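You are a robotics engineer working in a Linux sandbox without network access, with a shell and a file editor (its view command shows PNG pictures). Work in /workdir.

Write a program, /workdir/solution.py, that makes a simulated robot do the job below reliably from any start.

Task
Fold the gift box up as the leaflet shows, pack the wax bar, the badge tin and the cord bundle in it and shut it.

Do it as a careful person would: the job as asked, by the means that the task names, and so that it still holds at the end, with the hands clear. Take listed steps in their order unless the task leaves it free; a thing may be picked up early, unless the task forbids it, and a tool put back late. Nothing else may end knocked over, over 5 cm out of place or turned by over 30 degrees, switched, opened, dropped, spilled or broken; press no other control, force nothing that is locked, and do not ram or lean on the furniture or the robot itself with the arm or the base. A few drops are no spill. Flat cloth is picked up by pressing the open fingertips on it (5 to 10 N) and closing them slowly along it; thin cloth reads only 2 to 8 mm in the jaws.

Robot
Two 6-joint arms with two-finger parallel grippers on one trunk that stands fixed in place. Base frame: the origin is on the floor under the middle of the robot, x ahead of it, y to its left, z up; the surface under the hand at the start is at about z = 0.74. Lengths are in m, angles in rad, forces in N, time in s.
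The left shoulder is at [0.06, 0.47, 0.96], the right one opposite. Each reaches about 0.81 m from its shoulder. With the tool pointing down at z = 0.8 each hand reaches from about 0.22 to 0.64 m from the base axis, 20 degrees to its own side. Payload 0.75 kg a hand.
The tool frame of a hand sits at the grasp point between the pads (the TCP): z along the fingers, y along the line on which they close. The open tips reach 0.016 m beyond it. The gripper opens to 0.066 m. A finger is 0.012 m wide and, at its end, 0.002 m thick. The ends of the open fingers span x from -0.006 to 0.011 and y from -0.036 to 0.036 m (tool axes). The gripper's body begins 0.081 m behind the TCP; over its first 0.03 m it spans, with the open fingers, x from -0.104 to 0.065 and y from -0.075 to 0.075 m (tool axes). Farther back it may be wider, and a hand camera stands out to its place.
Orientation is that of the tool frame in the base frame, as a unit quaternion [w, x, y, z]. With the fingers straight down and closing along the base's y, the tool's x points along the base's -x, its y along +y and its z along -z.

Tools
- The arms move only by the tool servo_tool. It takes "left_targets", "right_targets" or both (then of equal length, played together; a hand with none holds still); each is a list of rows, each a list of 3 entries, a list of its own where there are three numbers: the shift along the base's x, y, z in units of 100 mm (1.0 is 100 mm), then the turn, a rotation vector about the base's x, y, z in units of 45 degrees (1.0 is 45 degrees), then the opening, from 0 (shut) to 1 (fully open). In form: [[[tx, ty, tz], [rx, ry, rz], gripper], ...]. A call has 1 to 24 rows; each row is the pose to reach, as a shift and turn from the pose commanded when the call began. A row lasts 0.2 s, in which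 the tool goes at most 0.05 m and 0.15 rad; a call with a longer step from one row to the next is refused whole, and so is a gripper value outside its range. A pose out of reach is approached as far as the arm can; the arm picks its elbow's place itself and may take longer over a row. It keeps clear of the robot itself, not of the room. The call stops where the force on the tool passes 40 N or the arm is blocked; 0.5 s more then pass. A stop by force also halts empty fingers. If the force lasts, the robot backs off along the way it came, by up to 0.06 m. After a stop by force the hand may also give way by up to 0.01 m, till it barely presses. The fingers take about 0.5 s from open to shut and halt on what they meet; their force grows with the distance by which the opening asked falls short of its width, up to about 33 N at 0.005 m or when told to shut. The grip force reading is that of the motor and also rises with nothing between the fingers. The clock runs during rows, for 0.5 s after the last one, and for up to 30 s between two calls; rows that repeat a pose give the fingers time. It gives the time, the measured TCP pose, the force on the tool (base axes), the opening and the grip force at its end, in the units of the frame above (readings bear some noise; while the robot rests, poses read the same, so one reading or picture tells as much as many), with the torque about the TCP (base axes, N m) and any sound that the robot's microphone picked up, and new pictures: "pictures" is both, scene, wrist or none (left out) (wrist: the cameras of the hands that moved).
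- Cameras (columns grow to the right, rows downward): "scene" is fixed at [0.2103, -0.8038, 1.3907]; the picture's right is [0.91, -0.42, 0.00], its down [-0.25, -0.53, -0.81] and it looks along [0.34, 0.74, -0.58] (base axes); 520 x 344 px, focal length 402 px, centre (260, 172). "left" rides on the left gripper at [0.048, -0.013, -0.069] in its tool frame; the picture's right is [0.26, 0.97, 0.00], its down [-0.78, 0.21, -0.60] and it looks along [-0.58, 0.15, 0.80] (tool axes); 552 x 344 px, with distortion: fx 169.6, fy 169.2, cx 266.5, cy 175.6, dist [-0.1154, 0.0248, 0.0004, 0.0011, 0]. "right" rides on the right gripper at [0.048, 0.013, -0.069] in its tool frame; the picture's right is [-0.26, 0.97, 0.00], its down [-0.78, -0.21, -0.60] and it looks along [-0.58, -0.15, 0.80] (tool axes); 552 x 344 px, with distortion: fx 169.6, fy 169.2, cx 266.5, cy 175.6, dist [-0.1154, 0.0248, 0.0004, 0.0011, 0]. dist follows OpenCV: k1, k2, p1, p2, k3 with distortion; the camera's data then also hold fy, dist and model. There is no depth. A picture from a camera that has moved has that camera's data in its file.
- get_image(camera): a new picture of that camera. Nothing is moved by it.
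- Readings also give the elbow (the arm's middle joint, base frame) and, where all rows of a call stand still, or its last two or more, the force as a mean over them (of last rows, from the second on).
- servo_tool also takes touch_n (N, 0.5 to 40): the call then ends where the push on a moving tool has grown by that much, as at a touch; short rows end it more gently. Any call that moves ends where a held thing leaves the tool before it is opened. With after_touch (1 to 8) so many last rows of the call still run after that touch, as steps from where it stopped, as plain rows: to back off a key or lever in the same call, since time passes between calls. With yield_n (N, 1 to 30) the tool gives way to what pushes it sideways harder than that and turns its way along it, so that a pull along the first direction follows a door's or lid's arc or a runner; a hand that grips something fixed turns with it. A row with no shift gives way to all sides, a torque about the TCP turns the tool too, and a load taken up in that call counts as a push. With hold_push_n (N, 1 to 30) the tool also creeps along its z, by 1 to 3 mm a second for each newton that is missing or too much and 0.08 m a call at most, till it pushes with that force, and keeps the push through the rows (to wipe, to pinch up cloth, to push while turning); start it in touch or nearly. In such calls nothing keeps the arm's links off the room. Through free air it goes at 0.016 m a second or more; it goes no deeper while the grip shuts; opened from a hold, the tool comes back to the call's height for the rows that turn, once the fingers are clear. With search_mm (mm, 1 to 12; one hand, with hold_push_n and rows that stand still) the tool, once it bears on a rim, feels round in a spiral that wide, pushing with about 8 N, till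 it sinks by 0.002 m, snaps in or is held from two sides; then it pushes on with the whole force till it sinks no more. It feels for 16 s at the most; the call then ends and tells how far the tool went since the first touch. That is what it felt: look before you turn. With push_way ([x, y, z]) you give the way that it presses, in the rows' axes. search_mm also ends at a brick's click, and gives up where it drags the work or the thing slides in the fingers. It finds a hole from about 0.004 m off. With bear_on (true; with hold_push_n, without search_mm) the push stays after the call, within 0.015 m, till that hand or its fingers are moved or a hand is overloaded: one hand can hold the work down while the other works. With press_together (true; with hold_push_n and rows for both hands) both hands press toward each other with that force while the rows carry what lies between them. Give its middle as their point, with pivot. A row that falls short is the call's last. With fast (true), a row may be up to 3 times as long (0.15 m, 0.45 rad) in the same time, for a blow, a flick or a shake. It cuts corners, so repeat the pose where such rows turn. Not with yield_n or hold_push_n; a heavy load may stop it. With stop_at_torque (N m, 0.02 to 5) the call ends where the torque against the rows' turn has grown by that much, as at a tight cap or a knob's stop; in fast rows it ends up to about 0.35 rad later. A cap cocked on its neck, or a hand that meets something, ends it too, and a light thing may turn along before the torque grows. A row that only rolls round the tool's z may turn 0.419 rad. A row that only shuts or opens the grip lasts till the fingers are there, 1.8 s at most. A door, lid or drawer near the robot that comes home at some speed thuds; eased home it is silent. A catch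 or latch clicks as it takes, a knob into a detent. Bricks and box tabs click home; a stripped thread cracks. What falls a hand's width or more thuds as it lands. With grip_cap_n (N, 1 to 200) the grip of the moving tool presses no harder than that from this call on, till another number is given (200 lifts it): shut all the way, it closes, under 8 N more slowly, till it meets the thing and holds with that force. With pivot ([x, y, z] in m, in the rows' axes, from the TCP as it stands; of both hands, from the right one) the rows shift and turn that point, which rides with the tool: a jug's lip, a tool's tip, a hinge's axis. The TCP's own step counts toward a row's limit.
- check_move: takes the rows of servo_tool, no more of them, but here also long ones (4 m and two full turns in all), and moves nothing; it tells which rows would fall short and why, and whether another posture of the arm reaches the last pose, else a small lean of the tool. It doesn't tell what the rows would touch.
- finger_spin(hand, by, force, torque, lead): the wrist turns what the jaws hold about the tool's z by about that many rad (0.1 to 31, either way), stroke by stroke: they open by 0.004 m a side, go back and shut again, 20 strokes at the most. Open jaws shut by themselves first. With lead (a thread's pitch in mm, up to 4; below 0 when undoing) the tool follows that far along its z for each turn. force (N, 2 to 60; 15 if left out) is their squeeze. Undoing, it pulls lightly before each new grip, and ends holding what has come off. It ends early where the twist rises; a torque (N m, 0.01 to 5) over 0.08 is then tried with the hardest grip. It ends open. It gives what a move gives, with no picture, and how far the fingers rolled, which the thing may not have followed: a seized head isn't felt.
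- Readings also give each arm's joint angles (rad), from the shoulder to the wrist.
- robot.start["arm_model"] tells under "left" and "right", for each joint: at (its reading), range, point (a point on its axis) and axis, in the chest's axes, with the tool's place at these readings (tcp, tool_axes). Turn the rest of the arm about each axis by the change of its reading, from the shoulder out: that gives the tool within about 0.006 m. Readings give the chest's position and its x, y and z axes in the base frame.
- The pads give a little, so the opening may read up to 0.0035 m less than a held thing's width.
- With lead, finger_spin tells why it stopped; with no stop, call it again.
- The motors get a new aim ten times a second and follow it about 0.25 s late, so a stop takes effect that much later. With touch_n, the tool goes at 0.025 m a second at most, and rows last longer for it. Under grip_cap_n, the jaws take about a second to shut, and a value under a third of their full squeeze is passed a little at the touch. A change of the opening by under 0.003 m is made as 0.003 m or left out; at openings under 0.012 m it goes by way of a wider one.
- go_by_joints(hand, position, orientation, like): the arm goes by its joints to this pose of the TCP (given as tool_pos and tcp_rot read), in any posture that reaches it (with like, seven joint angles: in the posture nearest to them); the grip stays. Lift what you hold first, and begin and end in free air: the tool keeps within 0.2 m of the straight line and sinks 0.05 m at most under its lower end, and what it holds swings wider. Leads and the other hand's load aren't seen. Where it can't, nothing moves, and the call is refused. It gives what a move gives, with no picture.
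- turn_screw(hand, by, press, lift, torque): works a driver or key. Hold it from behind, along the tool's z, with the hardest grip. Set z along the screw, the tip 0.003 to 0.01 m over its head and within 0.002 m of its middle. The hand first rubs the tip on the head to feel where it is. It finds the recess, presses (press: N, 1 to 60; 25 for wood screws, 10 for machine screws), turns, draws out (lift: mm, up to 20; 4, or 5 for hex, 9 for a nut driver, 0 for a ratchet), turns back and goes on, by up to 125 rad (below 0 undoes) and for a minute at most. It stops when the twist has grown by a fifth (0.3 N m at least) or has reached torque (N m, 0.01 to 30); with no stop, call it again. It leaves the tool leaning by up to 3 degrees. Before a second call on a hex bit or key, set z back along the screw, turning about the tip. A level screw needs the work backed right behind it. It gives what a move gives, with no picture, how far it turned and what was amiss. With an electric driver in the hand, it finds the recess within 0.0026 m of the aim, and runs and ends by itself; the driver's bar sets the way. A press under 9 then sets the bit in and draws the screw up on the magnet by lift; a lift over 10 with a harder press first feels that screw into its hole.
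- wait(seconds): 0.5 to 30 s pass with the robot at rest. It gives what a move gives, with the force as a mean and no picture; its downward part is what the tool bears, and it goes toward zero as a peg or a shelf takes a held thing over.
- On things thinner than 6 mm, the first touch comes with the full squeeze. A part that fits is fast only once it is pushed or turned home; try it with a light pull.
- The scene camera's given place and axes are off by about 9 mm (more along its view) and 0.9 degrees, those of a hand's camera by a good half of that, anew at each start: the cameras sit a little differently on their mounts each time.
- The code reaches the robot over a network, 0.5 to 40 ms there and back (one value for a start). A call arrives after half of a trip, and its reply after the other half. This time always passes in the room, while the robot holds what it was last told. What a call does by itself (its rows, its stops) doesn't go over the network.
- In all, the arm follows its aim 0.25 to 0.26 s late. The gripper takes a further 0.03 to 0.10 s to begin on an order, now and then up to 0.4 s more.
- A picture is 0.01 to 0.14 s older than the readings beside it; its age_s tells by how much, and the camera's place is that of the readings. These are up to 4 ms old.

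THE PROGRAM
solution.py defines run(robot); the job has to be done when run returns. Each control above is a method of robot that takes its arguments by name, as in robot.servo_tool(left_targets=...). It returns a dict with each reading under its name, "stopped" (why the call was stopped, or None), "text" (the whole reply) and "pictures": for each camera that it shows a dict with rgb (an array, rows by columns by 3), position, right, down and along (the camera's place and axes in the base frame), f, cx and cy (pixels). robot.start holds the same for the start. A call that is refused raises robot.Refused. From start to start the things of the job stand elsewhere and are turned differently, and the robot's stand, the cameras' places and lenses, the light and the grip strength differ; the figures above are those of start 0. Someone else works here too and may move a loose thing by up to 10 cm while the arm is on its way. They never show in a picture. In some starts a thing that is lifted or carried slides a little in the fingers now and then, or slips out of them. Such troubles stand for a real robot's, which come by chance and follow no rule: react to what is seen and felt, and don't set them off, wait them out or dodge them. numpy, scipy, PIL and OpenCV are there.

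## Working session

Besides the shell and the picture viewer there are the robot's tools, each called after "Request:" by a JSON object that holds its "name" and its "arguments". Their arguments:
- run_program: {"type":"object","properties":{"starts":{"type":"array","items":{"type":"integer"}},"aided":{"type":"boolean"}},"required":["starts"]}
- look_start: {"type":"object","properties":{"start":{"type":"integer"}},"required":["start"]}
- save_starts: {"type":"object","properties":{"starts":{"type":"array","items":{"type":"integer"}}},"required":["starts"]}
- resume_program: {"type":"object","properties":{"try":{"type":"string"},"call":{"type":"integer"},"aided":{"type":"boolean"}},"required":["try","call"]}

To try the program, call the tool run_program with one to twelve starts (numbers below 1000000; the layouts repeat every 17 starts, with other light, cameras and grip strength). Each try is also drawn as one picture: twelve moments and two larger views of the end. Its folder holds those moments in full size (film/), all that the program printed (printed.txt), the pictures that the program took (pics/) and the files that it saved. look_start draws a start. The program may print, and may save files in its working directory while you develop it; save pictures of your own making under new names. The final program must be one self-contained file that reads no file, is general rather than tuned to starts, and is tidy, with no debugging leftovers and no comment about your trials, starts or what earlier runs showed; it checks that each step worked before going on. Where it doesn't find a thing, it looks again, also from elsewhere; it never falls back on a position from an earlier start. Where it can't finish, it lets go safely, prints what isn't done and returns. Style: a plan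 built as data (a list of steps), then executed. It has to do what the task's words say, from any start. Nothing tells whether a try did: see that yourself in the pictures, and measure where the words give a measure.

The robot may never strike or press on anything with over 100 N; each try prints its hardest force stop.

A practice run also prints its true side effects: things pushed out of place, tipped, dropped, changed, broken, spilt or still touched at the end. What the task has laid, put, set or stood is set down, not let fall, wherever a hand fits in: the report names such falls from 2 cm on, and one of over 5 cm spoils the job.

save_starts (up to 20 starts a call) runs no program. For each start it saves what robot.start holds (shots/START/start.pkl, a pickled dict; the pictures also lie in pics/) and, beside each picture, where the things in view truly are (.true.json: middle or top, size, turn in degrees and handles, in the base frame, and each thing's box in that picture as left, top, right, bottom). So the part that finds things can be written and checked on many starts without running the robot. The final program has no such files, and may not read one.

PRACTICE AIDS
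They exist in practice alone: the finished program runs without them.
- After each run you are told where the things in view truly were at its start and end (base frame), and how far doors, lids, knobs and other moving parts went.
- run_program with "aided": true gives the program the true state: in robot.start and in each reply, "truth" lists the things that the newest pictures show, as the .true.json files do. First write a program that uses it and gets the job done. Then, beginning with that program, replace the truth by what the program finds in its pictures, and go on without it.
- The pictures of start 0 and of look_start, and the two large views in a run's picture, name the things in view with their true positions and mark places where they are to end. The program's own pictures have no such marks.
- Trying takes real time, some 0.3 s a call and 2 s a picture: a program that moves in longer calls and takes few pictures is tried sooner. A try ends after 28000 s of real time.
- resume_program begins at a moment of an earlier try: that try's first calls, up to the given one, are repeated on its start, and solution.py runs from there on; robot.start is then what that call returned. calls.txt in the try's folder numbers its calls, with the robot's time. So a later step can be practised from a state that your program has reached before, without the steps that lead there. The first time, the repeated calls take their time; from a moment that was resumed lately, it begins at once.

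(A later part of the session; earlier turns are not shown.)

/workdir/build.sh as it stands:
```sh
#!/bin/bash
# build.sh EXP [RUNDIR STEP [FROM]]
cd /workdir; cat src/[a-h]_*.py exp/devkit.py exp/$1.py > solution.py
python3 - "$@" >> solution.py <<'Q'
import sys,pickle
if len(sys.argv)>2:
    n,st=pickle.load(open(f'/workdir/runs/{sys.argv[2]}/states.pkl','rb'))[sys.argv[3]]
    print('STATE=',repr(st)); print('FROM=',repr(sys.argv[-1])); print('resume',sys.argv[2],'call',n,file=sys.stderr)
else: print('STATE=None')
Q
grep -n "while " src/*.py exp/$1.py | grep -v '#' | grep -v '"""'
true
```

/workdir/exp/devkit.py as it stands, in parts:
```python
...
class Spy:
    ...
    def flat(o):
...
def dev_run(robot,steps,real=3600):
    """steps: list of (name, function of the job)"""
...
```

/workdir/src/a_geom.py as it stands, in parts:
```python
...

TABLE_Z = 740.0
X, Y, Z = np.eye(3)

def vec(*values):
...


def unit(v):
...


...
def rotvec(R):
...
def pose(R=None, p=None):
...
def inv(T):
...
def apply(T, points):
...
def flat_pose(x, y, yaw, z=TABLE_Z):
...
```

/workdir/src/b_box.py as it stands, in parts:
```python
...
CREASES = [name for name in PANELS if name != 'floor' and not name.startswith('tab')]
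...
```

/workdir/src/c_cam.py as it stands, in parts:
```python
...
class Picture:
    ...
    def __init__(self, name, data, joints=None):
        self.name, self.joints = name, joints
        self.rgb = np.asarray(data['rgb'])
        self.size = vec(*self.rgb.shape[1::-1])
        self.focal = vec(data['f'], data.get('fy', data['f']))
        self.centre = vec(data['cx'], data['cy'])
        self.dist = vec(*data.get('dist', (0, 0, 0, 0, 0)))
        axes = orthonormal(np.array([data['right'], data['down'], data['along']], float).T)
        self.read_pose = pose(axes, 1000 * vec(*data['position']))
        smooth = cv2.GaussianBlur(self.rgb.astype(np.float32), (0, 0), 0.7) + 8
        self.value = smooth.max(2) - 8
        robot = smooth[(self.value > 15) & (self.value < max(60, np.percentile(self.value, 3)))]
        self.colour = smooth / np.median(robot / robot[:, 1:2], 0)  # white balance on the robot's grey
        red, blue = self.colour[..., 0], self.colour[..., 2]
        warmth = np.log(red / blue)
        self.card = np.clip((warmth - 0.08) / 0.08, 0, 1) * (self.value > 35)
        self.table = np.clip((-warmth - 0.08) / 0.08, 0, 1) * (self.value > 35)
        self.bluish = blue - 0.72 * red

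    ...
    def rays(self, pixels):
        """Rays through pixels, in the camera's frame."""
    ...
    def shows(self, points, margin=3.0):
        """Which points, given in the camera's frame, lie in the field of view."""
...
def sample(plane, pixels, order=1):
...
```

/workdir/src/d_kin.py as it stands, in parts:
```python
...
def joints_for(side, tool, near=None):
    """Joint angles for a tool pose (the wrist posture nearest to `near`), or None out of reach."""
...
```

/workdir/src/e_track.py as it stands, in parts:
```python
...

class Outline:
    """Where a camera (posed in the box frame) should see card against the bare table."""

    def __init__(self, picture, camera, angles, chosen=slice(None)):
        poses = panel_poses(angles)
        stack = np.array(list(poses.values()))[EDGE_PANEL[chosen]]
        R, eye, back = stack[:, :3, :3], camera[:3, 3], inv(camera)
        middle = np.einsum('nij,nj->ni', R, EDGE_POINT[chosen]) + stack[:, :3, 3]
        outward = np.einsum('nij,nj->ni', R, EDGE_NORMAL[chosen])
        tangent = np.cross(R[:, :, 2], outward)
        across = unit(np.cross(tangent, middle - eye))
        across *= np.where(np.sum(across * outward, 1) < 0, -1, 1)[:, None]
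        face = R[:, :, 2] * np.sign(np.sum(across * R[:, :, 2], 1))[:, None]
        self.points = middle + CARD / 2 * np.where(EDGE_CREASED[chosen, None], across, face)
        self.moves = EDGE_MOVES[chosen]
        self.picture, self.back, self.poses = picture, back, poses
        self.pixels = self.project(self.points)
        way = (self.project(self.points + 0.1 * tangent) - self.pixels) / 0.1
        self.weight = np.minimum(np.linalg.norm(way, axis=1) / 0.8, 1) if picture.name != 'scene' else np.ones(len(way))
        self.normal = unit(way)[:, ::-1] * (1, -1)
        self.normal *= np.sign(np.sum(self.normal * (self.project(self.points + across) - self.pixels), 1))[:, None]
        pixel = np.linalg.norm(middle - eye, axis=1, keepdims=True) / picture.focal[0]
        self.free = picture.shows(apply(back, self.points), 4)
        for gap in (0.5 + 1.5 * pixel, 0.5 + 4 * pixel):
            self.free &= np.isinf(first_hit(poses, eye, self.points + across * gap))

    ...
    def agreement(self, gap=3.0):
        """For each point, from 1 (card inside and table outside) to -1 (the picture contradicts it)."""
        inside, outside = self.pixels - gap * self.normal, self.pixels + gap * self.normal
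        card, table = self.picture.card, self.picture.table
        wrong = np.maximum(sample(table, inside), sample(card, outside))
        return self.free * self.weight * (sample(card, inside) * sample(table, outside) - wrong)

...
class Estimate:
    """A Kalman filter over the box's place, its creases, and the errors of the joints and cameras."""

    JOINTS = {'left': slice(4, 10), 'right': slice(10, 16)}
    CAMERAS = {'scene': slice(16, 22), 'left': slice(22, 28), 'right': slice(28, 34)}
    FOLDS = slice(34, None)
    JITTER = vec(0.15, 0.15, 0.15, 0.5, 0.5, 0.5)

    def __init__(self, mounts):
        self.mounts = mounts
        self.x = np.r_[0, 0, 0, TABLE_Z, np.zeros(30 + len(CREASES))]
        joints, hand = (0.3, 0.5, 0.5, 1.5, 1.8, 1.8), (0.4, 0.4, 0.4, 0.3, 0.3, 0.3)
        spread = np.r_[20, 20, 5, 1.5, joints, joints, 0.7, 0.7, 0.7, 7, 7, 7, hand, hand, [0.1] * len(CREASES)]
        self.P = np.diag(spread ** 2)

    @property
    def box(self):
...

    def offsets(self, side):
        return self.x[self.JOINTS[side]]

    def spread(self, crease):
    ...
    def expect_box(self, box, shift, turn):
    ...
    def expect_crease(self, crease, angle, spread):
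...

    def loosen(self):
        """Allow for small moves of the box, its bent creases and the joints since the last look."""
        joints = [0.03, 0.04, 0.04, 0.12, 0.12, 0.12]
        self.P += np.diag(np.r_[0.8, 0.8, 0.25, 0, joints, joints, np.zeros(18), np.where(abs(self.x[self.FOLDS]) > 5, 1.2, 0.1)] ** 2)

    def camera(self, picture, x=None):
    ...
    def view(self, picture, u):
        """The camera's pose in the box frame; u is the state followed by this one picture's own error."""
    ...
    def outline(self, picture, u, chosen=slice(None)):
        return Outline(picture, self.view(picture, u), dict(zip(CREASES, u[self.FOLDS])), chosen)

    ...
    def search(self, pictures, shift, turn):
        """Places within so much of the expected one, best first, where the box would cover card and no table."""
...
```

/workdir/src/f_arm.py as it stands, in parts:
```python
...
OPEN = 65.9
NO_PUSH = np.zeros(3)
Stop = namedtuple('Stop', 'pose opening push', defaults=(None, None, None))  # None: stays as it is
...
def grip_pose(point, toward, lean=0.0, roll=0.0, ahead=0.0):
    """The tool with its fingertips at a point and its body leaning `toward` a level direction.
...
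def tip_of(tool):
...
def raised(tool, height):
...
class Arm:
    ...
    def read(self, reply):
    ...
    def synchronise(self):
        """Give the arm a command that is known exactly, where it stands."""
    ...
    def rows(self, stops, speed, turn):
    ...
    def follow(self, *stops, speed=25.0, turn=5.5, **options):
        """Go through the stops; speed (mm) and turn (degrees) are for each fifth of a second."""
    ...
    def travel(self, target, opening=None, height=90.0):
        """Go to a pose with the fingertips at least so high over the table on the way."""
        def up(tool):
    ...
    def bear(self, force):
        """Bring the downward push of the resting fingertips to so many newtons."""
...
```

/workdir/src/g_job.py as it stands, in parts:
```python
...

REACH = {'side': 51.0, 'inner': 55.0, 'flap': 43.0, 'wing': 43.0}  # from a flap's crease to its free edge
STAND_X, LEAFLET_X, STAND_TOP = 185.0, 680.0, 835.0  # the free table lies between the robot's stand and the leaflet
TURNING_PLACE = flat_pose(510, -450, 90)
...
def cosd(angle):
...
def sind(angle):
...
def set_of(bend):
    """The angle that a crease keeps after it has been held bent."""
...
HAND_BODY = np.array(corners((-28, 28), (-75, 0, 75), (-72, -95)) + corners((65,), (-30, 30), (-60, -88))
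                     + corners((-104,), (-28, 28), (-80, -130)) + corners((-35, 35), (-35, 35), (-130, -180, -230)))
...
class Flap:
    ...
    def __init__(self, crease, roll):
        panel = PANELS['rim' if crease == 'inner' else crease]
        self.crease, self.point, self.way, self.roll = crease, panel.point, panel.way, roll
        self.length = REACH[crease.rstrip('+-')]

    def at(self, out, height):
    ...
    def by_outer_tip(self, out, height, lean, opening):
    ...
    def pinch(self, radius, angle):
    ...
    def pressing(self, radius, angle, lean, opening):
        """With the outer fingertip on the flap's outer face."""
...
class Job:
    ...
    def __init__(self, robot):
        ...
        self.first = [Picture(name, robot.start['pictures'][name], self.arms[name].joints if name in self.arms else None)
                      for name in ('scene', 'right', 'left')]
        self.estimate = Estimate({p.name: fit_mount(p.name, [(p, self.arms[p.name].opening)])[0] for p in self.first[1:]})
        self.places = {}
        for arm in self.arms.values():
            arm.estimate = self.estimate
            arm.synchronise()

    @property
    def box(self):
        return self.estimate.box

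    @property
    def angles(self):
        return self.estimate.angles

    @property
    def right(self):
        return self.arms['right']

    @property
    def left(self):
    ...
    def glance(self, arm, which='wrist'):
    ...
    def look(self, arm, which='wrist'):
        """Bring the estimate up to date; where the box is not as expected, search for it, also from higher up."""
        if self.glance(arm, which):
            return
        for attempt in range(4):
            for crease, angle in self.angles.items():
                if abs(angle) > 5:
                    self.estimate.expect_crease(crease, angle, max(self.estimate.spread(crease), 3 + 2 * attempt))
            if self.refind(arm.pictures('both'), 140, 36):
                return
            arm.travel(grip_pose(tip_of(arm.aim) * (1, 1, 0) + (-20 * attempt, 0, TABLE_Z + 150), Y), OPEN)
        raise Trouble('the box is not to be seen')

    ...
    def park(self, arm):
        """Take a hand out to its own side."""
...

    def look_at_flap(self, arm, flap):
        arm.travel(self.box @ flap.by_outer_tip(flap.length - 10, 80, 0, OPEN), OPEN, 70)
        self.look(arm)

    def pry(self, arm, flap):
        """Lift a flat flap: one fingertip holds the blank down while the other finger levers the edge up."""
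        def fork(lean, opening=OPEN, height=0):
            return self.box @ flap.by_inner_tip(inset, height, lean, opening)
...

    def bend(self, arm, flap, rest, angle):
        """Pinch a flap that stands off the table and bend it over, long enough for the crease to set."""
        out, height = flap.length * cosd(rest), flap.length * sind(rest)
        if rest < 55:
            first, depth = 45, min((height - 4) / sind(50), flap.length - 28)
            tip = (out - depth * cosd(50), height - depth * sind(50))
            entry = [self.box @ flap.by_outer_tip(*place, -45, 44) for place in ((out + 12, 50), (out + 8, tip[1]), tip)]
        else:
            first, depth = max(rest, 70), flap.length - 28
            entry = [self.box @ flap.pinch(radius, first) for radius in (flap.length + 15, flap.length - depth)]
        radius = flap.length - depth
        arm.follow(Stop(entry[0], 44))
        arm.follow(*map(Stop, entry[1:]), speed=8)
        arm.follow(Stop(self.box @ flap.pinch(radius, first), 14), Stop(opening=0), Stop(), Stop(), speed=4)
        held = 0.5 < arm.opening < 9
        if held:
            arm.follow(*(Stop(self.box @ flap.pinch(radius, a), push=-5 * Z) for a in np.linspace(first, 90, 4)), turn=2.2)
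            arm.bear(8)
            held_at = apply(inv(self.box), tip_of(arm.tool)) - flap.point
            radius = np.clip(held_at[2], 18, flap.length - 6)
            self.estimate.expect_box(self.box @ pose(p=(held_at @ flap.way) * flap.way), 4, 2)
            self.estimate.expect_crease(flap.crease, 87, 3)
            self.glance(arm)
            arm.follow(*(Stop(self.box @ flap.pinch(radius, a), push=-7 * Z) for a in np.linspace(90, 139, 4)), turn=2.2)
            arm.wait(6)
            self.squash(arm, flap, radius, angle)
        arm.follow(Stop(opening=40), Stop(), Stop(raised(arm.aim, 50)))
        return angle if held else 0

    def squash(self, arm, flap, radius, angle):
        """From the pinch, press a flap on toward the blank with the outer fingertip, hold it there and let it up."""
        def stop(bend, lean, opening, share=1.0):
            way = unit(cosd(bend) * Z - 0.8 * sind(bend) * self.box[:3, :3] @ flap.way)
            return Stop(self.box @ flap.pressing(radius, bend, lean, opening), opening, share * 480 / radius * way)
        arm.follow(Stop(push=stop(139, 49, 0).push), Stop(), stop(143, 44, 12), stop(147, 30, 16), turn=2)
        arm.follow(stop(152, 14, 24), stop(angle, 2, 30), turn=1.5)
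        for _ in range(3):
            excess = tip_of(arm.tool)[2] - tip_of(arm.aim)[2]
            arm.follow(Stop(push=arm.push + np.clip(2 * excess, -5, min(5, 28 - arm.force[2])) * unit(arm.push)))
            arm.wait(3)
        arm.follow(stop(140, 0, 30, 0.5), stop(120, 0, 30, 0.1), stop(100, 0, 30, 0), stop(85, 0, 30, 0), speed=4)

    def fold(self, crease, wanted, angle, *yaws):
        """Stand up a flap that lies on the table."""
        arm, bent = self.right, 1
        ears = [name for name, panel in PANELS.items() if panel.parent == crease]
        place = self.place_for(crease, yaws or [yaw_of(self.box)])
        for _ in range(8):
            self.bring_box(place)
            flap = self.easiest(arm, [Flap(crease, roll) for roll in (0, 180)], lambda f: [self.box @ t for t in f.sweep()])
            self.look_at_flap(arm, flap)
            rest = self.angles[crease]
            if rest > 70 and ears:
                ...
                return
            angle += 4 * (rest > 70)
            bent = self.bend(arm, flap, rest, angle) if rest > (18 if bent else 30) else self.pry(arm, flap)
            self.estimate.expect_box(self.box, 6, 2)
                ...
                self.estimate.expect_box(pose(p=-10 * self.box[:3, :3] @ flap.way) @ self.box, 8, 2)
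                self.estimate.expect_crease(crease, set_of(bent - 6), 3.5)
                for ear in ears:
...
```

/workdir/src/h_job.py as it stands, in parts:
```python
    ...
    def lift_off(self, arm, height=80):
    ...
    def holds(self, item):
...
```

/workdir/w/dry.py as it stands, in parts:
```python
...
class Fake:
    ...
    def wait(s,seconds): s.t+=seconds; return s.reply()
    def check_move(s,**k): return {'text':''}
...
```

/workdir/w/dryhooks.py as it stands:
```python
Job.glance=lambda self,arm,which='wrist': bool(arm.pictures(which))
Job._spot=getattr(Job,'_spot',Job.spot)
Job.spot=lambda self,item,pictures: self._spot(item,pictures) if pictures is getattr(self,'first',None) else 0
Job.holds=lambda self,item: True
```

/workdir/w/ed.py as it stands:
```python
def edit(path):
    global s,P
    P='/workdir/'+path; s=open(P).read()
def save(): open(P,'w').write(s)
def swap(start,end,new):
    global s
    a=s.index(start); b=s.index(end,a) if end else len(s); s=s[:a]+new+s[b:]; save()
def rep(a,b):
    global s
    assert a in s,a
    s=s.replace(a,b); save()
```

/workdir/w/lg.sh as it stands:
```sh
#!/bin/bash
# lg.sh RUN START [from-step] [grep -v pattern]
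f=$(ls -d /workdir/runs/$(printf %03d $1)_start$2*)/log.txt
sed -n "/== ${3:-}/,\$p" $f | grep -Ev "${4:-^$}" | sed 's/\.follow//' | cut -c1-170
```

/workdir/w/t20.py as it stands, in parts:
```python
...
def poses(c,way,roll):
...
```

```bash
cd /workdir && python3 - <<'E'
exec(open('w/ed.py').read())
edit('src/c_cam.py')
rep('''        self.bluish = blue''','''        self.lit = 1.0 * (self.value > 0.4 * np.percentile(self.value, 70))
        self.bluish = blue''')
edit('src/e_track.py')
rep("def __init__(self, picture, camera, angles, chosen=slice(None)):","def __init__(self, picture, camera, box, angles, chosen=slice(None)):")
rep('''        pixel = np.linalg.norm(middle - eye, axis=1, keepdims=True) / picture.focal[0]
        self.free = picture.shows(apply(back, self.points), 4)
''','''        rays = middle - eye
        far = np.linalg.norm(rays, axis=1)
        behind = apply(box, eye + rays * eye[2] / np.maximum(-rays[:, 2:], 1e-3))
        self.free = picture.shows(apply(back, self.points), 4) & (far > 70) & (abs(behind[:, :2] - TABLE_MIDDLE) < TABLE_HALF).all(1)
        pixel = far[:, None] / picture.focal[0]
''')
rep('''        card, table = self.picture.card, self.picture.table
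        wrong = np.maximum(sample(table, inside), sample(card, outside))
''','''        card, table, lit = self.picture.card, self.picture.table, self.picture.lit
        wrong = np.maximum(sample(table, inside) * sample(lit, inside), sample(card, outside) * sample(lit, outside))
''')
rep("Outline(picture, self.view(picture, u), dict(","Outline(picture, self.view(picture, u), flat_pose(*u[:4]), dict(")
rep('''        self.P += np.diag(np.r_[0.8, 0.8, 0.25, 0, joints, joints, np.zeros(18), np.where(abs(self.x[self.FOLDS]) > 5, 1.2, 0.1)] ** 2)
''','''        creases = [1.2 if abs(angle) > 5 and self.spread(name) > LOCKED else 0 for name, angle in self.angles.items()]
        self.P += np.diag(np.r_[0.8, 0.8, 0.25, 0, joints, joints, np.zeros(18), creases] ** 2)
''')
rep('''class Outline:''','''LOCKED = 0.1  # the spread of a crease that cannot move


class Outline:''')
rep("[0.1] * len(CREASES)","[LOCKED] * len(CREASES)")
edit('src/a_geom.py')
rep('''TABLE_Z = 740.0
''','''TABLE_Z, TABLE_MIDDLE, TABLE_HALF = 740.0, (480, -230), (370, 640)
''')
edit('src/g_job.py')
rep('''                if abs(angle) > 5:
                    self.estimate.expect_crease''','''                if abs(angle) > 5 and self.estimate.spread(crease) > LOCKED:
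                    self.estimate.expect_crease''')
swap("    def look_at_flap","    def pry",'''    def look_at_flap(self, arm, flap):
        """Look at a flap: at a standing one from inside, where its edge shows against the table."""
        out = -50 if self.angles[flap.crease] > 70 else flap.length - 10
        arm.travel(self.box @ flap.by_outer_tip(out, 80, 0, OPEN), OPEN, 70)
        self.look(arm)

''')
swap("    def bend(","    def fold(",'''    def bend(self, arm, flap, rest, angle):
        """Pinch a flap that stands off the table and bend it over, long enough for the crease to set."""
        def swing(first, last, force):
            arm.follow(*(Stop(self.box @ flap.pinch(radius, a), push=-force * Z) for a in np.linspace(first, last, 4)), turn=2.2)
            return 0.5 < arm.opening < 3.8
        out, height = flap.length * cosd(rest), flap.length * sind(rest)
        radius, first, reached = flap.length - 23, max(rest, 70) if rest >= 55 else 45, 0
        if rest < 55:
            depth = min((height - 4) / sind(50), 23)
            tip = (out - depth * cosd(50), height - depth * sind(50))
            entry = [self.box @ flap.by_outer_tip(*place, -45, 44) for place in ((out + 12, 50), (out + 8, tip[1]), tip)]
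        else:
            entry = [self.box @ flap.pinch(r, first) for r in (flap.length + 30, flap.length + 8, radius)]
        arm.follow(Stop(entry[0], 44))
        arm.follow(*map(Stop, entry[1:]), speed=8)
        arm.follow(Stop(self.box @ flap.pinch(radius, first), 14), Stop(opening=0), Stop(), Stop(), speed=4)
        if 0.5 < arm.opening < 9 and swing(first, 90, 5):
            arm.bear(8)
            held_at = apply(inv(self.box), tip_of(arm.tool)) - flap.point
            radius = np.clip(held_at[2], 18, flap.length - 6)
            self.estimate.expect_box(self.box @ pose(p=(held_at @ flap.way) * flap.way), 4, 2)
            self.estimate.expect_crease(flap.crease, 87, 3)
            self.glance(arm)
            if swing(90, PINCHED_TO, 7):
                arm.wait(6)
                self.squash(arm, flap, radius, angle)
                reached = angle
        arm.follow(Stop(opening=40, push=NO_PUSH), Stop(), Stop(raised(arm.aim, 50)))
        return reached

    def squash(self, arm, flap, radius, angle):
        """From the pinch, press a flap on toward the blank with the outer fingertip, hold it there and let it up."""
        def stop(bend, lean, opening, share=1.0):
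            way = unit(cosd(bend) * Z - 0.6 * sind(bend) * self.box[:3, :3] @ flap.way)
            return Stop(self.box @ flap.pressing(radius, bend, lean, opening), opening, share * flap.moment / radius * way)
        arm.follow(Stop(push=stop(PINCHED_TO, 0, 0, 0.7).push), Stop(), stop(139, 38, 12, 0.75), stop(145, 27, 16, 0.8), turn=2)
        arm.follow(stop(151, 14, 24, 0.9), stop(angle, 2, 30), turn=1.5)
        for _ in range(3):
            excess = tip_of(arm.tool)[2] - tip_of(arm.aim)[2]
            arm.follow(Stop(push=arm.push + np.clip(2 * excess, -5, min(6, 29 - arm.force[2])) * unit(arm.push)))
            arm.wait(3)
        arm.follow(stop(140, 0, 30, 0.4), stop(120, 0, 30, 0.1), stop(100, 0, 30, 0), stop(90, 0, 30, 0), speed=4)

''')
rep('''        self.length = REACH[crease.rstrip('+-')]
''','''        self.length, self.moment = FLAPS[crease.rstrip('+-')]
''')
rep('''REACH = {'side': 51.0, 'inner': 55.0, 'flap': 43.0, 'wing': 43.0}  # from a flap's crease to its free edge
''','''# A flap's length from its crease to its free edge, and the moment (N mm) that presses it nearly flat.
FLAPS = {'side': (51.0, 650), 'inner': (55.0, 0), 'flap': (43.0, 150), 'wing': (43.0, 150)}
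PINCHED_TO = 133  # a flap pinched any farther over would bring the hand onto the wall opposite
''')
rep("self.estimate.expect_crease(crease, set_of(bent - 6), 3.5)","self.estimate.expect_crease(crease, set_of(bent), 5)")
rep("            angle += 4 * (rest > 70)\n","            angle += 4 * (rest > 70 and bent > 90)\n")
E
cat > exp/f5.py <<'E'
def s_off(j):
    for n,a in (('front',90),('rim',80),('inner',99),('front ear+',90),('front ear-',90),('side+',89.5),('side-',89.5)): j.estimate.expect_crease(n,a,LOCKED)
    for n in ('back','lid','flap','wing+','wing-'): j.estimate.expect_crease(n,0,LOCKED)
    j.lift_off(j.right); j.park(j.left); j.look(j.right,'both')
STEPS=[('off',s_off),
 ('wing1',lambda j:j.fold('wing-',87,156,180)),
 ('flap',lambda j:j.fold('flap',95,166,180)),
 ('wing2',lambda j:j.fold('wing+',87,156,180)),
]
def run(robot): dev_run(robot,STEPS,3000)
E
./build.sh f5 034_start3 END off; timeout 280 python3 w/dry.py 3 | cut -c1-150 | grep -E 'END|FAIL|close|=='; python3 w/refit.py 035_start3 "" 419r 542r 482r 530r
```

```text
== off at call 404
== wing1 at call 408
== flap at call 455
== wing2 at call 502
END call 549 real 1s s+=89 be+=83 fe+=90 back=-0 front=90 rim=80 inner=99 w+=0 s-=89 lid=0 be-=84 flap=0 w-=0 fe-=90
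close: {('slab', 530): 5}
419r [80.  7.  1.] {'front': (94, 90, np.float64(1.8)), 'rim': (80, 80, np.float64(2.9)), 'inner': (99, 99, np.float64(2.9)), 'side+': (89, 89, np.float64(1.2)), 'front ear+': (87, 90, np.float64(2.5)), 'back ear+': (84, 83, np.float64(5.9)), 'side-': (91, 89, np.float64(1.0)), 'front ear-': (88, 90, np.float64(2.6)), 'back ear-': (84, 84, np.float64(5.3))}
542r [97. 16.  1.] {'front': (94, 90, np.float64(1.9)), 'rim': (80, 80, np.float64(5.4)), 'inner': (99, 99, np.float64(5.4)), 'flap': (104, 104, np.float64(0.3)), 'side+': (90, 89, np.float64(1.3)), 'front ear+': (83, 90, np.float64(2.8)), 'back ear+': (84, 83, np.float64(7.4)), 'side-': (91, 89, np.float64(1.6)), 'front ear-': (82, 90, np.float64(2.8)), 'back ear-': (84, 84, np.float64(6.9)), 'wing-': (102, 102, np.float64(1.2))}
482r [55.  0.  1.] {'front': (94, 90, np.float64(2.0)), 'rim': (80, 80, np.float64(4.4)), 'inner': (99, 99, np.float64(4.4)), 'side+': (89, 89, np.float64(2.3)), 'front ear+': (83, 90, np.float64(2.9)), 'back ear+': (84, 83, np.float64(6.7)), 'side-': (91, 89, np.float64(1.7)), 'front ear-': (83, 90, np.float64(2.9)), 'back ear-': (84, 84, np.float64(6.2)), 'wing-': (103, 102, np.float64(0.9))}
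530r [58.  1.  2.] {'front': (94, 90, np.float64(2.9)), 'rim': (80, 80, np.float64(4.8)), 'inner': (99, 99, np.float64(4.8)), 'flap': (102, 104, np.float64(1.1)), 'side+': (89, 89, np.float64(3.1)), 'front ear+': (83, 90, np.float64(3.6)), 'back ear+': (84, 83, np.float64(7.0)), 'side-': (91, 89, np.float64(1.5)), 'front ear-': (83, 90, np.float64(3.6)), 'back ear-': (84, 84, np.float64(6.5)), 'wing-': (102, 102, np.float64(1.0))}resume 034_start3 call 404
```

```bash
cd /workdir && python3 - <<'E'
exec(open('w/ed.py').read())
edit('src/e_track.py')
rep('''LOCKED = 0.1  # the spread of a crease that cannot move


''','')
rep("[LOCKED] * len(CREASES)","[0.1] * len(CREASES)")
rep('''        creases = [1.2 if abs(angle) > 5 and self.spread(name) > LOCKED else 0 for name, angle in self.angles.items()]
''','''        creases = [1.0 * (name in self.loose) for name in CREASES]
''')
rep('''    def offsets(self, side):''','''    @property
    def loose(self):
        """The bent creases that nothing holds."""
        return [name for name, angle in self.angles.items() if abs(angle) > 5 and name not in self.locked]

    def offsets(self, side):''')
rep('''    JITTER = vec(0.15, 0.15, 0.15, 0.5, 0.5, 0.5)
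''','''    JITTER = vec(0.15, 0.15, 0.15, 0.5, 0.5, 0.5)
    locked = ()
''')
rep('''    def loosen(self):''','''    def lock(self, angles):
        self.locked = (*self.locked, *angles)
        for crease, angle in angles.items():
            self.expect_crease(crease, angle, 0.1)

    def loosen(self):''')
edit('src/g_job.py')
rep('''            for crease, angle in self.angles.items():
                if abs(angle) > 5 and self.estimate.spread(crease) > LOCKED:
                    self.estimate.expect_crease(crease, angle, max(self.estimate.spread(crease), 3 + 2 * attempt))
''','''            for crease in self.estimate.loose:
                self.estimate.expect_crease(crease, self.angles[crease], max(self.estimate.spread(crease), 3 + 2 * attempt))
''')
rep('''PINCHED_TO = 133''','''LATCHED = {'front': 90, 'rim': 80, 'inner': 99, 'front ear+': 90, 'front ear-': 90, 'side+': 89.5, 'side-': 89.5}
PINCHED_TO = 133''')
edit('exp/f5.py')
swap("    for n,a in","    j.lift_off","""    j.estimate.lock(LATCHED)
    for n in ('back','lid','flap','wing+','wing-'): j.estimate.expect_crease(n,0,.1)
""")
E
./build.sh f5 034_start3 END off; timeout 280 python3 w/dry.py 3 | cut -c1-150 | grep -E 'END|FAIL|close|=='
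```

```text
== off at call 404
== wing1 at call 408
== flap at call 455
== wing2 at call 502
END call 549 real 1s s+=89 be+=83 fe+=90 back=-0 front=90 rim=80 inner=99 w+=0 s-=89 lid=0 be-=84 flap=0 w-=0 fe-=90
close: {('slab', 530): 5}resume 034_start3 call 404
```

Request:
{"name": "resume_program", "arguments": {"try": "034_start3", "call": 404, "aided": true}}

```text
start 3: the program ran to its end; ended at 1103 s after 135 calls; force stops 0; side effects: gift box left dust is still touched; picture: runs/036_start3/film.png
truly, at the start (base frame, m): gift box middle [0.429, -0.108, 0.741], turned -167.0 degrees; wax bar middle [0.587, 0.271, 0.749], turned 76.0 degrees; gift box inside top [0.43, -0.11, 0.743], turned -167.0 degrees; badge tin middle [0.638, 0.165, 0.749], turned 11.0 degrees; cord bundle middle [0.559, 0.081, 0.749], turned -19.0 degrees; gift box right side middle [0.33, -0.13, 0.741], turned to -0.0 degrees (shut 90.0, open 0.0); gift box right back ear middle [0.353, -0.234, 0.741], turned to 0.0 degrees (shut 90.0, open 0.0); gift box right front ear middle [0.306, -0.025, 0.741], turned to -0.0 degrees (shut 90.0, open 0.0); gift box back wall middle [0.453, -0.213, 0.741], turned to -0.0 degrees (shut 90.0, open 0.0); gift box front wall middle [0.406, -0.003, 0.741], turned to -0.0 degrees (shut 90.0, open 0.0); gift box wall top middle [0.399, 0.025, 0.741], turned to -0.0 degrees (shut 90.0, open 0.0); gift box inner wall middle [0.393, 0.053, 0.741], turned to 0.0 degrees (shut 90.0, open 0.0); gift box right lid wing middle [0.386, -0.335, 0.741], turned to 0.0 degrees (shut 90.0, open 0.0); gift box left side middle [0.529, -0.086, 0.741], turned to -0.0 degrees (shut 90.0, open 0.0); gift box lid middle [0.475, -0.312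, 0.741], turned to 0.0 degrees (shut 90.0, open 0.0); gift box left back ear middle [0.552, -0.19, 0.741], turned to 0.0 degrees (shut 90.0, open 0.0)
truly, at the end (base frame, m): gift box middle [0.313, -0.028, 0.742], turned 166.0 degrees; wax bar middle [0.445, 0.323, 0.749], turned 90.0 degrees; gift box inside top [0.312, -0.03, 0.743], turned 166.0 degrees; badge tin middle [0.52, 0.219, 0.749], turned -34.0 degrees; cord bundle middle [0.543, 0.33, 0.749], turned 86.0 degrees; gift box left lid wing middle [0.318, -0.249, 0.757], turned to 127.1 degrees (shut 90.0, open 0.0); gift box lid middle [0.261, -0.231, 0.741], turned to 0.0 degrees (shut 90.0, open 0.0); gift box back wall middle [0.286, -0.132, 0.741], turned to -0.0 degrees (shut 90.0, open 0.0); gift box lid flap middle [0.236, -0.325, 0.742], turned to 0.1 degrees (shut 90.0, open 0.0); gift box left back ear middle [0.339, -0.119, 0.767], turned to 84.0 degrees (shut 90.0, open 0.0); gift box right lid wing middle [0.171, -0.211, 0.742], turned to 0.7 degrees (shut 90.0, open 0.0); gift box right back ear middle [0.245, -0.095, 0.767], turned to 83.3 degrees (shut 90.0, open 0.0); gift box left side middle [0.387, -0.047, 0.767], turned to 89.6 degrees (shut 90.0, open 0.0); gift box right side middle [0.238, -0.009, 0.767], turned to 89.4 degrees (shut 90.0, open 0.0); gift box inner wall middle [0.331, 0.044, 0.768], turned to 99.2 degrees (shut 90.0, open 0.0); gift box wall top middle [0.332, 0.048, 0.793], turned to 79.9 degrees (shut 90.0, open 0.0)
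truly, parts that move: gift box right side turns from 90 (shut) to 0 (open) degrees: -0 at the start, -0 to 89.4 on the way, 89.4 at the end; gift box right back ear turns from 90 (shut) to 0 (open) degrees: 0 at the start, 0 to 83.4 on the way, 83.3 at the end; gift box right front ear turns from 90 (shut) to 0 (open) degrees: -0 at the start, -0 to 89.6 on the way, 89.6 at the end; gift box back wall turns from 90 (shut) to 0 (open) degrees: -0 at the start, -0.4 to 0.1 on the way, -0 at the end; gift box front wall turns from 90 (shut) to 0 (open) degrees: -0 at the start, -0 to 89.5 on the way, 89.5 at the end; gift box wall top turns from 90 (shut) to 0 (open) degrees: -0 at the start, -0 to 79.9 on the way, 79.9 at the end; gift box inner wall turns from 90 (shut) to 0 (open) degrees: 0 at the start, 0 to 99.2 on the way, 99.2 at the end; gift box right lid wing turns from 90 (shut) to 0 (open) degrees: 0 at the start, 0 to 0.7 on the way, 0.7 at the end
FAILED Trouble('the right arm halted: out of reach') [('<lambda>', 1594), ('fold', 1215), ('bend', 1179), ('swing', 1159), ('follow', 790), ('send', 1510), ('send', 763), ('play', 760)]
END call 539 real 259s s+=89 be+=83 fe+=90 back=-0 front=90 rim=80 inner=99 w+=1 s-=90 lid=0 be-=84 flap=0 w-=127 fe-=90
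```

```bash
cd /workdir && w/lg.sh 36 3 off 'travel|pry\.(follow|level|approach|bear|press)|pry r|<genexpr>|level_by|drag_box|look s' | cut -c1-130
```

```text
== off at call 404
#405 828s lift_off r [-1 215 84] L0 e[-1.0 -0.0 1.0] F[-0 0 -3] w66.0/0 | 349,-3,-180 
#408 look r 136/1/1 moved[-0.2  0.5 -0. ] err[-4.6 -1.6 -0.4] 
== wing1 at call 408
#410 look r 71/1/0 moved[ 0.1 -0.   0. ] err[-4.5 -1.7 -0.4] 
#416 look r 79/0/1 moved[ 1.3 -1.3 -0.1] err[-5.4 -0.7 -0.4] 
#418 look r 120/1/0 moved[-0.2  0.   0. ] err[-5.6 -0.7 -0.4] 
#420 look r 79/1/1 moved[-0.   0.3 -0.1] err[-5.7 -0.3 -0.4] 
#434 871s wait r [-83 209 8] L11 e[1.0 0.3 -0.7] F[-12 -8 23] w57.9/14 | 329,-35,176 
#436 877s wait r [-81 209 12] L19 e[1.5 0.2 -0.9] F[-9 -6 23] w56.7/14 | 329,-35,176 
#440 884s wait r [-78 211 15] L26 e[3.0 2.2 -2.4] F[-8 -4 28] w50.1/8 | 326,-36,175 
#445 898s wait r [-76 211 17] L34 e[1.9 1.8 -2.9] F[-5 -0 29] w47.4/7 | 326,-36,175 
#449 look r 130/0/2 moved[-4.9 -1.4 -1.5] err[-4.6 -0.7 -0.9] w-=21(22)
#450 907s bend r [-109 209 66] L44 e[0.1 0.4 0.1] F[8 4 1] w44.4/0 | 324,-36,175 
#451 909s bend r [-88 210 18] L45 e[-0.9 0.5 -1.7] F[-8 -4 -4] w44.4/0 | 324,-36,175 
#452 911s bend r [-86 209 16] L45 e[-0.1 0.3 0.1] F[-7 -2 6] w3.9/30 | 318,-34,173 w-=32
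#453 916s swing r [-70 208 29] L0 e[1.9 -0.9 7.7] F[1 1 13] w4.2/30 | 318,-34,174 w-=76
#454 917s bend r [-72 209 71] L0 e[-0.1 -0.1 -0.3] F[-0 1 -4] w40.2/0 | 314,-33,172 w-=35
#456 look r 116/1/8 moved[-9.9  2.7 -2.5] err[-4.5 -1.  -0.4] w-=34(35)
#457 922s bend r [-104 209 66] L45 e[0.3 0.2 0.1] F[7 4 1] w43.5/0 | 314,-33,172 
#458 924s bend r [-79 208 22] L45 e[-1.1 -1.0 0.6] F[-7 -5 -4] w43.5/0 | 314,-33,172 
#459 926s bend r [-84 209 19] L46 e[2.3 -0.1 3.2] F[7 4 6] w2.1/30 | 310,-31,171 w-=42
#460 931s swing r [-69 207 28] L0 e[3.3 -2.2 6.5] F[1 -1 12] w2.7/30 | 310,-30,171 w-=84
#461 932s bend.bear r [-69 207 28] L0 e[3.4 -2.2 6.6] F[2 1 8] w2.7/30 | 310,-30,171 
#462 look r 78/0/2 moved[-1.1  2.  -0.5] err[-5.  -1.4  0.1] w-=84(84)
#463 938s swing r [-52 207 22] L42 e[2.3 -2.0 0.6] F[2 -1 12] w1.8/30 | 310,-31,171 w-=133
#464 944s wait r [-51 207 21] L43 e[2.4 -2.0 0.4] F[0 -1 11] w1.8/30 | 310,-31,171 
#465 948s squash r [-41 210 14] L27 e[3.4 1.0 -0.7] F[1 0 -4] w15.9/0 | 301,-26,164 w-=94
#466 952s squash r [-29 213 10] L2 e[3.9 4.4 -3.3] F[4 3 1] w29.1/0 | 299,-25,163 w-=78
#467 952s squash r [-30 212 11] L2 e[2.9 2.9 -2.2] F[3 2 1] w29.1/0 | 299,-25,163 
#468 956s wait r [-31 211 11] L2 e[2.1 2.3 -1.9] F[2 2 1] w29.1/0 | 299,-25,163 
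#469 957s squash r [-33 210 12] L2 e[-0.1 0.6 -1.4] F[1 1 -1] w29.1/0 | 299,-25,163 
#470 960s wait r [-34 209 12] L2 e[-0.6 0.1 -1.1] F[0 0 -1] w29.1/0 | 299,-25,163 
#471 961s squash r [-34 209 12] L2 e[-0.6 0.4 -1.0] F[1 1 1] w29.1/0 | 299,-25,163 
#472 964s wait r [-34 209 12] L2 e[-0.7 0.4 -1.0] F[1 1 0] w29.1/0 | 299,-25,163 
#473 967s squash r [-57 210 28] L0 e[1.5 0.7 0.3] F[3 3 2] w29.1/0 | 301,-26,165 w-=74
#474 969s bend r [-57 211 79] L0 e[1.3 1.5 1.3] F[1 0 -3] w39.9/0 | 301,-26,165 
#476 look r 57/2/14 moved[ 2.   2.3 -6.6] err[-3.9 -1.6 -0.5] w-=92(74)
#477 974s carry_box r [-76 -1 27] L0 e[0.8 -1.0 1.6] F[-1 -1 1] w49.8/0 | 301,-26,165 
#478 974s carry_box r [-76 0 25] L0 e[0.7 0.4 -0.3] F[-0 -1 4] w1.8/30 | 301,-26,165 
#479 976s carry_box r [-116 74 25] L0 e[0.5 -0.3 -0.2] F[-4 -8 -3] w1.8/30 | 318,-127,180 
#480 978s carry_box r [-76 0 79] L0 e[0.6 0.2 -1.8] F[1 -1 -3] w50.4/0 | 318,-127,180 
#481 look r 58/0/0 moved[ 0.2 -0.8  0. ] err[-5.4 -1.  -0.8] 
#483 look r 97/1/2 moved[0.7 0.4 0.2] err[-4.7 -0.6 -0.6] be+=82(83) w-=77(74)
#488 look r 106/4/1 moved[ 2.3 -1.3 -0.1] err[-4.1 -1.2 -0.4] 
#490 look r 143/1/1 moved[-0.2  0.2  0. ] err[-4.3 -1.  -0.3] 
#491 998s bend r [-89 211 74] L14 e[1.0 1.7 1.4] F[6 3 0] w44.4/0 | 331,-37,179 
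#492 1000s bend r [-77 210 22] L14 e[-0.2 1.1 1.2] F[-1 -0 2] w44.4/0 | 331,-37,179 
#493 1002s bend r [-76 210 21] L14 e[1.2 0.7 0.5] F[0 1 4] w1.8/30 | 330,-37,179 w-=75
#494 1004s swing r [-71 209 22] L0 e[1.3 -0.0 0.9] F[-3 -1 4] w1.8/30 | 330,-37,179 w-=89
#495 1005s bend.bear r [-71 209 22] L0 e[1.5 0.1 0.9] F[-3 -2 4] w1.8/30 | 330,-37,179 
#496 1006s bend.bear r [-70 209 22] L0 e[1.6 0.0 0.7] F[-3 -1 6] w1.8/30 | 330,-37,179 
#497 look r 59/1/2 moved[-0.5  1.3  0.2] err[-5.4  0.3 -0.2] w-=90(90)
#498 1012s swing r [-55 208 17] L43 e[2.6 -1.4 0.1] F[-2 -4 8] w1.8/30 | 330,-37,179 w-=133
#499 1018s wait r [-55 208 17] L43 e[2.9 -1.2 -0.1] F[-3 -2 7] w1.8/30 | 330,-37,179 
#500 1021s squash r [-44 211 8] L27 e[4.6 1.9 -3.2] F[1 1 -2] w15.6/0 | 322,-33,173 w-=97
#501 1025s squash r [-31 213 5] L1 e[6.5 3.8 -4.8] F[5 2 1] w30.6/0 | 319,-31,171 w-=79
#502 1026s squash r [-34 211 6] L1 e[4.2 2.3 -3.5] F[4 1 1] w30.6/0 | 319,-31,171 
#503 1030s wait r [-35 211 6] L2 e[3.4 2.1 -3.0] F[3 1 0] w30.6/0 | 319,-31,171 
#504 1030s squash r [-36 210 7] L2 e[1.8 1.3 -2.1] F[3 1 -1] w30.6/0 | 319,-31,171 
#505 1034s wait r [-37 210 8] L2 e[0.6 1.0 -1.9] F[2 1 -1] w30.6/0 | 319,-31,171 
#506 1034s squash r [-37 209 8] L2 e[0.6 0.4 -1.9] F[1 1 0] w30.6/0 | 319,-31,171 
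#507 1038s wait r [-38 209 8] L2 e[0.2 0.4 -1.8] F[1 1 -0] w30.6/0 | 319,-31,171 
#508 1040s squash r [-56 210 23] L0 e[2.3 0.5 0.4] F[5 3 0] w30.6/0 | 321,-32,172 w-=78
#509 1042s bend r [-58 210 72] L0 e[0.2 0.5 0.0] F[0 0 -3] w40.5/0 | 321,-32,172 
#511 look r 141/1/21 moved[ 2.2  4.4 -6.7] err[-4.2 -0.1  0.1] w-=79(77)
#512 1045s bend r [-86 211 75] L11 e[-0.5 2.3 1.5] F[5 3 -1] w44.4/0 | 321,-32,172 
#513 1047s bend r [-77 209 22] L11 e[-0.9 0.4 0.9] F[-1 -1 3] w44.4/0 | 321,-32,172 
#514 1049s bend r [-76 209 21] L11 e[0.1 0.4 -0.0] F[-2 -2 7] w1.8/30 | 321,-31,172 
#515 1050s swing r [-72 209 22] L0 e[0.1 0.0 0.4] F[-3 -1 2] w1.8/30 | 321,-31,172 w-=89
#516 1051s bend.bear r [-72 209 22] L0 e[0.3 -0.1 0.3] F[-3 -2 7] w1.8/30 | 321,-31,172 
#517 look r 72/1/2 moved[-0.6  0.4  0.2] err[-5.1 -0.6  0.4] w-=91(90)
#518 1057s swing r [-55 207 16] L43 e[3.3 -1.7 0.0] F[1 -3 9] w1.8/30 | 321,-32,172 w-=133
#519 1064s wait r [-55 208 16] L43 e[3.5 -1.5 -0.2] F[-1 -3 7] w1.8/30 | 321,-32,172 
#520 1066s squash r [-46 211 8] L27 e[2.9 1.9 -2.9] F[1 3 -0] w15.6/0 | 314,-28,167 w-=96
#521 1070s squash r [-32 213 4] L2 e[5.5 4.2 -3.7] F[4 3 2] w28.5/0 | 311,-26,165 w-=79
#522 1071s squash r [-34 211 5] L1 e[4.0 2.5 -2.9] F[3 3 1] w28.5/0 | 311,-26,165 
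#523 1075s wait r [-35 211 5] L1 e[3.4 1.8 -2.5] F[2 2 1] w28.5/0 | 311,-26,165 
#524 1076s squash r [-36 210 6] L2 e[1.8 1.1 -2.5] F[2 1 -2] w28.5/0 | 311,-26,165 
#525 1079s wait r [-37 209 6] L2 e[1.4 0.4 -1.8] F[1 1 -1] w28.5/0 | 311,-26,165 
#526 1080s squash r [-36 210 6] L2 e[1.6 0.8 -1.8] F[1 1 -1] w28.5/0 | 311,-26,165 
#527 1083s wait r [-37 210 6] L2 e[1.3 0.6 -1.6] F[1 -0 -1] w28.5/0 | 311,-26,165 
#528 1085s squash r [-56 209 22] L0 e[2.1 0.2 -0.1] F[5 3 2] w28.5/1 | 312,-27,166 w-=76
#529 1087s bend r [-56 210 71] L0 e[2.3 1.3 -1.2] F[2 1 -4] w40.5/0 | 312,-27,166 
#531 look r 119/1/24 moved[ 0.6  3.1 -6. ] err[-5.4 -0.2  0.3] w-=78(76)
#532 1091s bend r [-86 211 74] L12 e[1.7 1.6 0.8] F[3 4 -0] w44.1/0 | 312,-27,166 
#533 1093s bend r [-78 209 23] L12 e[-1.3 0.1 1.9] F[-1 -1 2] w44.1/0 | 312,-27,166 
#534 1094s bend r [-77 209 23] L12 e[-0.2 -0.3 1.7] F[-1 0 6] w1.8/30 | 312,-27,166 
#535 1096s swing r [-71 208 24] L0 e[0.5 -0.9 2.2] F[-3 -3 2] w1.8/30 | 312,-27,166 w-=90
#536 1097s bend.bear r [-71 208 24] L0 e[0.7 -0.8 2.2] F[-2 -4 3] w1.8/30 | 312,-27,166 
#537 1098s bend.bear r [-71 208 24] L0 e[0.9 -0.8 2.1] F[-2 -4 8] w1.8/30 | 312,-27,166 
#538 look r 71/0/2 moved[ 0.1  0.  -0.1] err[-6.2  0.1  0.2] w-=91(90)
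#539 1103s swing HALT r [-56 208 20] L37 e[0.0 0.0 0.0] F[2 -1 9] w1.8/30 | 313,-28,166 w-=127 right hand out of reach, approached
FAILED Trouble('the right arm halted: out of reach') [('<lambda>', 1594), ('fold', 1215), ('bend', 1179), ('swing', 1159), ('follo
END call 539 real 259s s+=89 be+=83 fe+=90 back=-0 front=90 rim=80 inner=99 w+=1 s-=90 lid=0 be-=84 flap=0 w-=127 fe-=90
```

```bash
cd /workdir && cat > exp/f6.py <<'E'
def probe(j,tag,poses):
    a=j.right; rows=[]
    for T in poses:
        rows.append([list((T-a.sent)[:3,3]/100),list(rotvec(T@inv(a.sent))/45),.5])
    r=j.robot.check_move(right_targets=rows); t=r['text'] if isinstance(r,dict) else str(r)
    m=re.search(r'rows? (\d+)',t)
    k=int(m.group(1))-1 if m else None
    body=None if k is None else apply(poses[k],HAND_BODY)
    print(tag, 'ok' if k is None else f"row {k} tip {tip_of(poses[k])} stand {np.maximum(body[:,0]-STAND_X,body[:,2]-STAND_TOP).min():.0f} q{joints_for('right',poses[k])}", t[:170].replace('\n',' | ') if tag.endswith('!') else '')
def s(j):
    j.right.travel(grip_pose((400,-300,TABLE_Z+120),Y),OPEN); j.right.synchronise()
    first='!'
    for lean,x0 in ((0,330),(20,390),(45,420),(-45,330)):
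        for y in (-150,-290,-420):
            for roll in (0,180):
                for yaw in (0,):
                    tw=(-cosd(yaw),-sind(yaw))
                    P=[grip_pose((x,y,TABLE_Z+22),tw,lean,roll) for x in x0-7*np.arange(23)]
                    try: probe(j,f'lean {lean} y {y} roll {roll}'+first,[raised(P[0],100)]+P)
                    except Exception as e: print(lean,y,roll,repr(e)[:200])
                    first='!' if y==-290 else ''
STEPS=[('p',s)]
def run(robot): dev_run(robot,STEPS,600)
E
./build.sh f6; timeout 280 python3 w/dry.py 3 | tail -4
```

```text
lean -45 y -420 roll 0! ok 
lean -45 y -420 roll 180 ok 
END call 28 real 0s 
close: {}
```

Request:
{"name": "run_program", "arguments": {"starts": [3], "aided": true}}

```text
start 3: the program ran to its end; ended at 5 s after 28 calls; force stops 0; side effects: none; picture: runs/037_start3/film.png
truly, at the start (base frame, m): gift box middle [0.429, -0.108, 0.741], turned -167.0 degrees; wax bar middle [0.587, 0.271, 0.749], turned 76.0 degrees; gift box inside top [0.43, -0.11, 0.743], turned -167.0 degrees; badge tin middle [0.638, 0.165, 0.749], turned 11.0 degrees; cord bundle middle [0.559, 0.081, 0.749], turned -19.0 degrees; gift box right side middle [0.33, -0.13, 0.741], turned to -0.0 degrees (shut 90.0, open 0.0); gift box right back ear middle [0.353, -0.234, 0.741], turned to 0.0 degrees (shut 90.0, open 0.0); gift box right front ear middle [0.306, -0.025, 0.741], turned to -0.0 degrees (shut 90.0, open 0.0); gift box back wall middle [0.453, -0.213, 0.741], turned to -0.0 degrees (shut 90.0, open 0.0); gift box front wall middle [0.406, -0.003, 0.741], turned to -0.0 degrees (shut 90.0, open 0.0); gift box wall top middle [0.399, 0.025, 0.741], turned to -0.0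 degrees (shut 90.0, open 0.0); gift box inner wall middle [0.393, 0.053, 0.741], turned to 0.0 degrees (shut 90.0, open 0.0); gift box right lid wing middle [0.386, -0.335, 0.741], turned to 0.0 degrees (shut 90.0, open 0.0); gift box left side middle [0.529, -0.086, 0.741], turned to -0.0 degrees (shut 90.0, open 0.0); gift box lid middle [0.475, -0.312, 0.741], turned to 0.0 degrees (shut 90.0, open 0.0); gift box left back ear middle [0.552, -0.19, 0.741], turned to 0.0 degrees (shut 90.0, open 0.0)
truly, at the end (base frame, m): gift box middle [0.429, -0.108, 0.741], turned -167.0 degrees; wax bar middle [0.587, 0.271, 0.749], turned 76.0 degrees; gift box inside top [0.43, -0.11, 0.743], turned -167.0 degrees; badge tin middle [0.638, 0.165, 0.749], turned 11.0 degrees; cord bundle middle [0.559, 0.081, 0.749], turned -19.0 degrees; gift box right lid wing middle [0.386, -0.335, 0.741], turned to 0.0 degrees (shut 90.0, open 0.0); gift box lid middle [0.475, -0.312, 0.741], turned to 0.0 degrees (shut 90.0, open 0.0); gift box right back ear middle [0.353, -0.234, 0.741], turned to 0.0 degrees (shut 90.0, open 0.0); gift box back wall middle [0.453, -0.213, 0.741], turned to -0.0 degrees (shut 90.0, open 0.0); gift box lid flap middle [0.496, -0.407, 0.741], turned to 0.0 degrees (shut 90.0, open 0.0); gift box left lid wing middle [0.565, -0.295, 0.741], turned to 0.0 degrees (shut 90.0, open 0.0); gift box right side middle [0.33, -0.13, 0.741], turned to -0.0 degrees (shut 90.0, open 0.0); gift box left back ear middle [0.552, -0.19, 0.741], turned to 0.0 degrees (shut 90.0, open 0.0); gift box left side middle [0.529, -0.086, 0.741], turned to -0.0 degrees (shut 90.0, open 0.0); gift box inner wall middle [0.393, 0.053, 0.741], turned to 0.0 degrees (shut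 90.0, open 0.0); gift box right front ear middle [0.306, -0.025, 0.741], turned to -0.0 degrees (shut 90.0, open 0.0)
truly, parts that move: gift box right side turns from 90 (shut) to 0 (open) degrees: -0 at the start, -0 to -0 on the way, -0 at the end; gift box right back ear turns from 90 (shut) to 0 (open) degrees: 0 at the start, 0 to 0 on the way, 0 at the end; gift box right front ear turns from 90 (shut) to 0 (open) degrees: -0 at the start, -0 to -0 on the way, -0 at the end; gift box back wall turns from 90 (shut) to 0 (open) degrees: -0 at the start, -0 to -0 on the way, -0 at the end; gift box front wall turns from 90 (shut) to 0 (open) degrees: -0 at the start, -0 to -0 on the way, -0 at the end; gift box wall top turns from 90 (shut) to 0 (open) degrees: -0 at the start, -0 to -0 on the way, -0 at the end; gift box inner wall turns from 90 (shut) to 0 (open) degrees: 0 at the start, 0 to 0 on the way, 0 at the end; gift box right lid wing turns from 90 (shut) to 0 (open) degrees: 0 at the start, 0 to 0 on the way, 0 at the end
lean -45 y -420 roll 180 row 20 tip [ 197. -420.  762.] stand 42 q[  9.3  27.9 132.5   7.3  64.4  93.4] 
END call 28 real 5s s+=-0 be+=0 fe+=-0 back=-0 front=-0 rim=-0 inner=0 w+=0 s-=-0 lid=0 be-=0 flap=0 w-=0
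```

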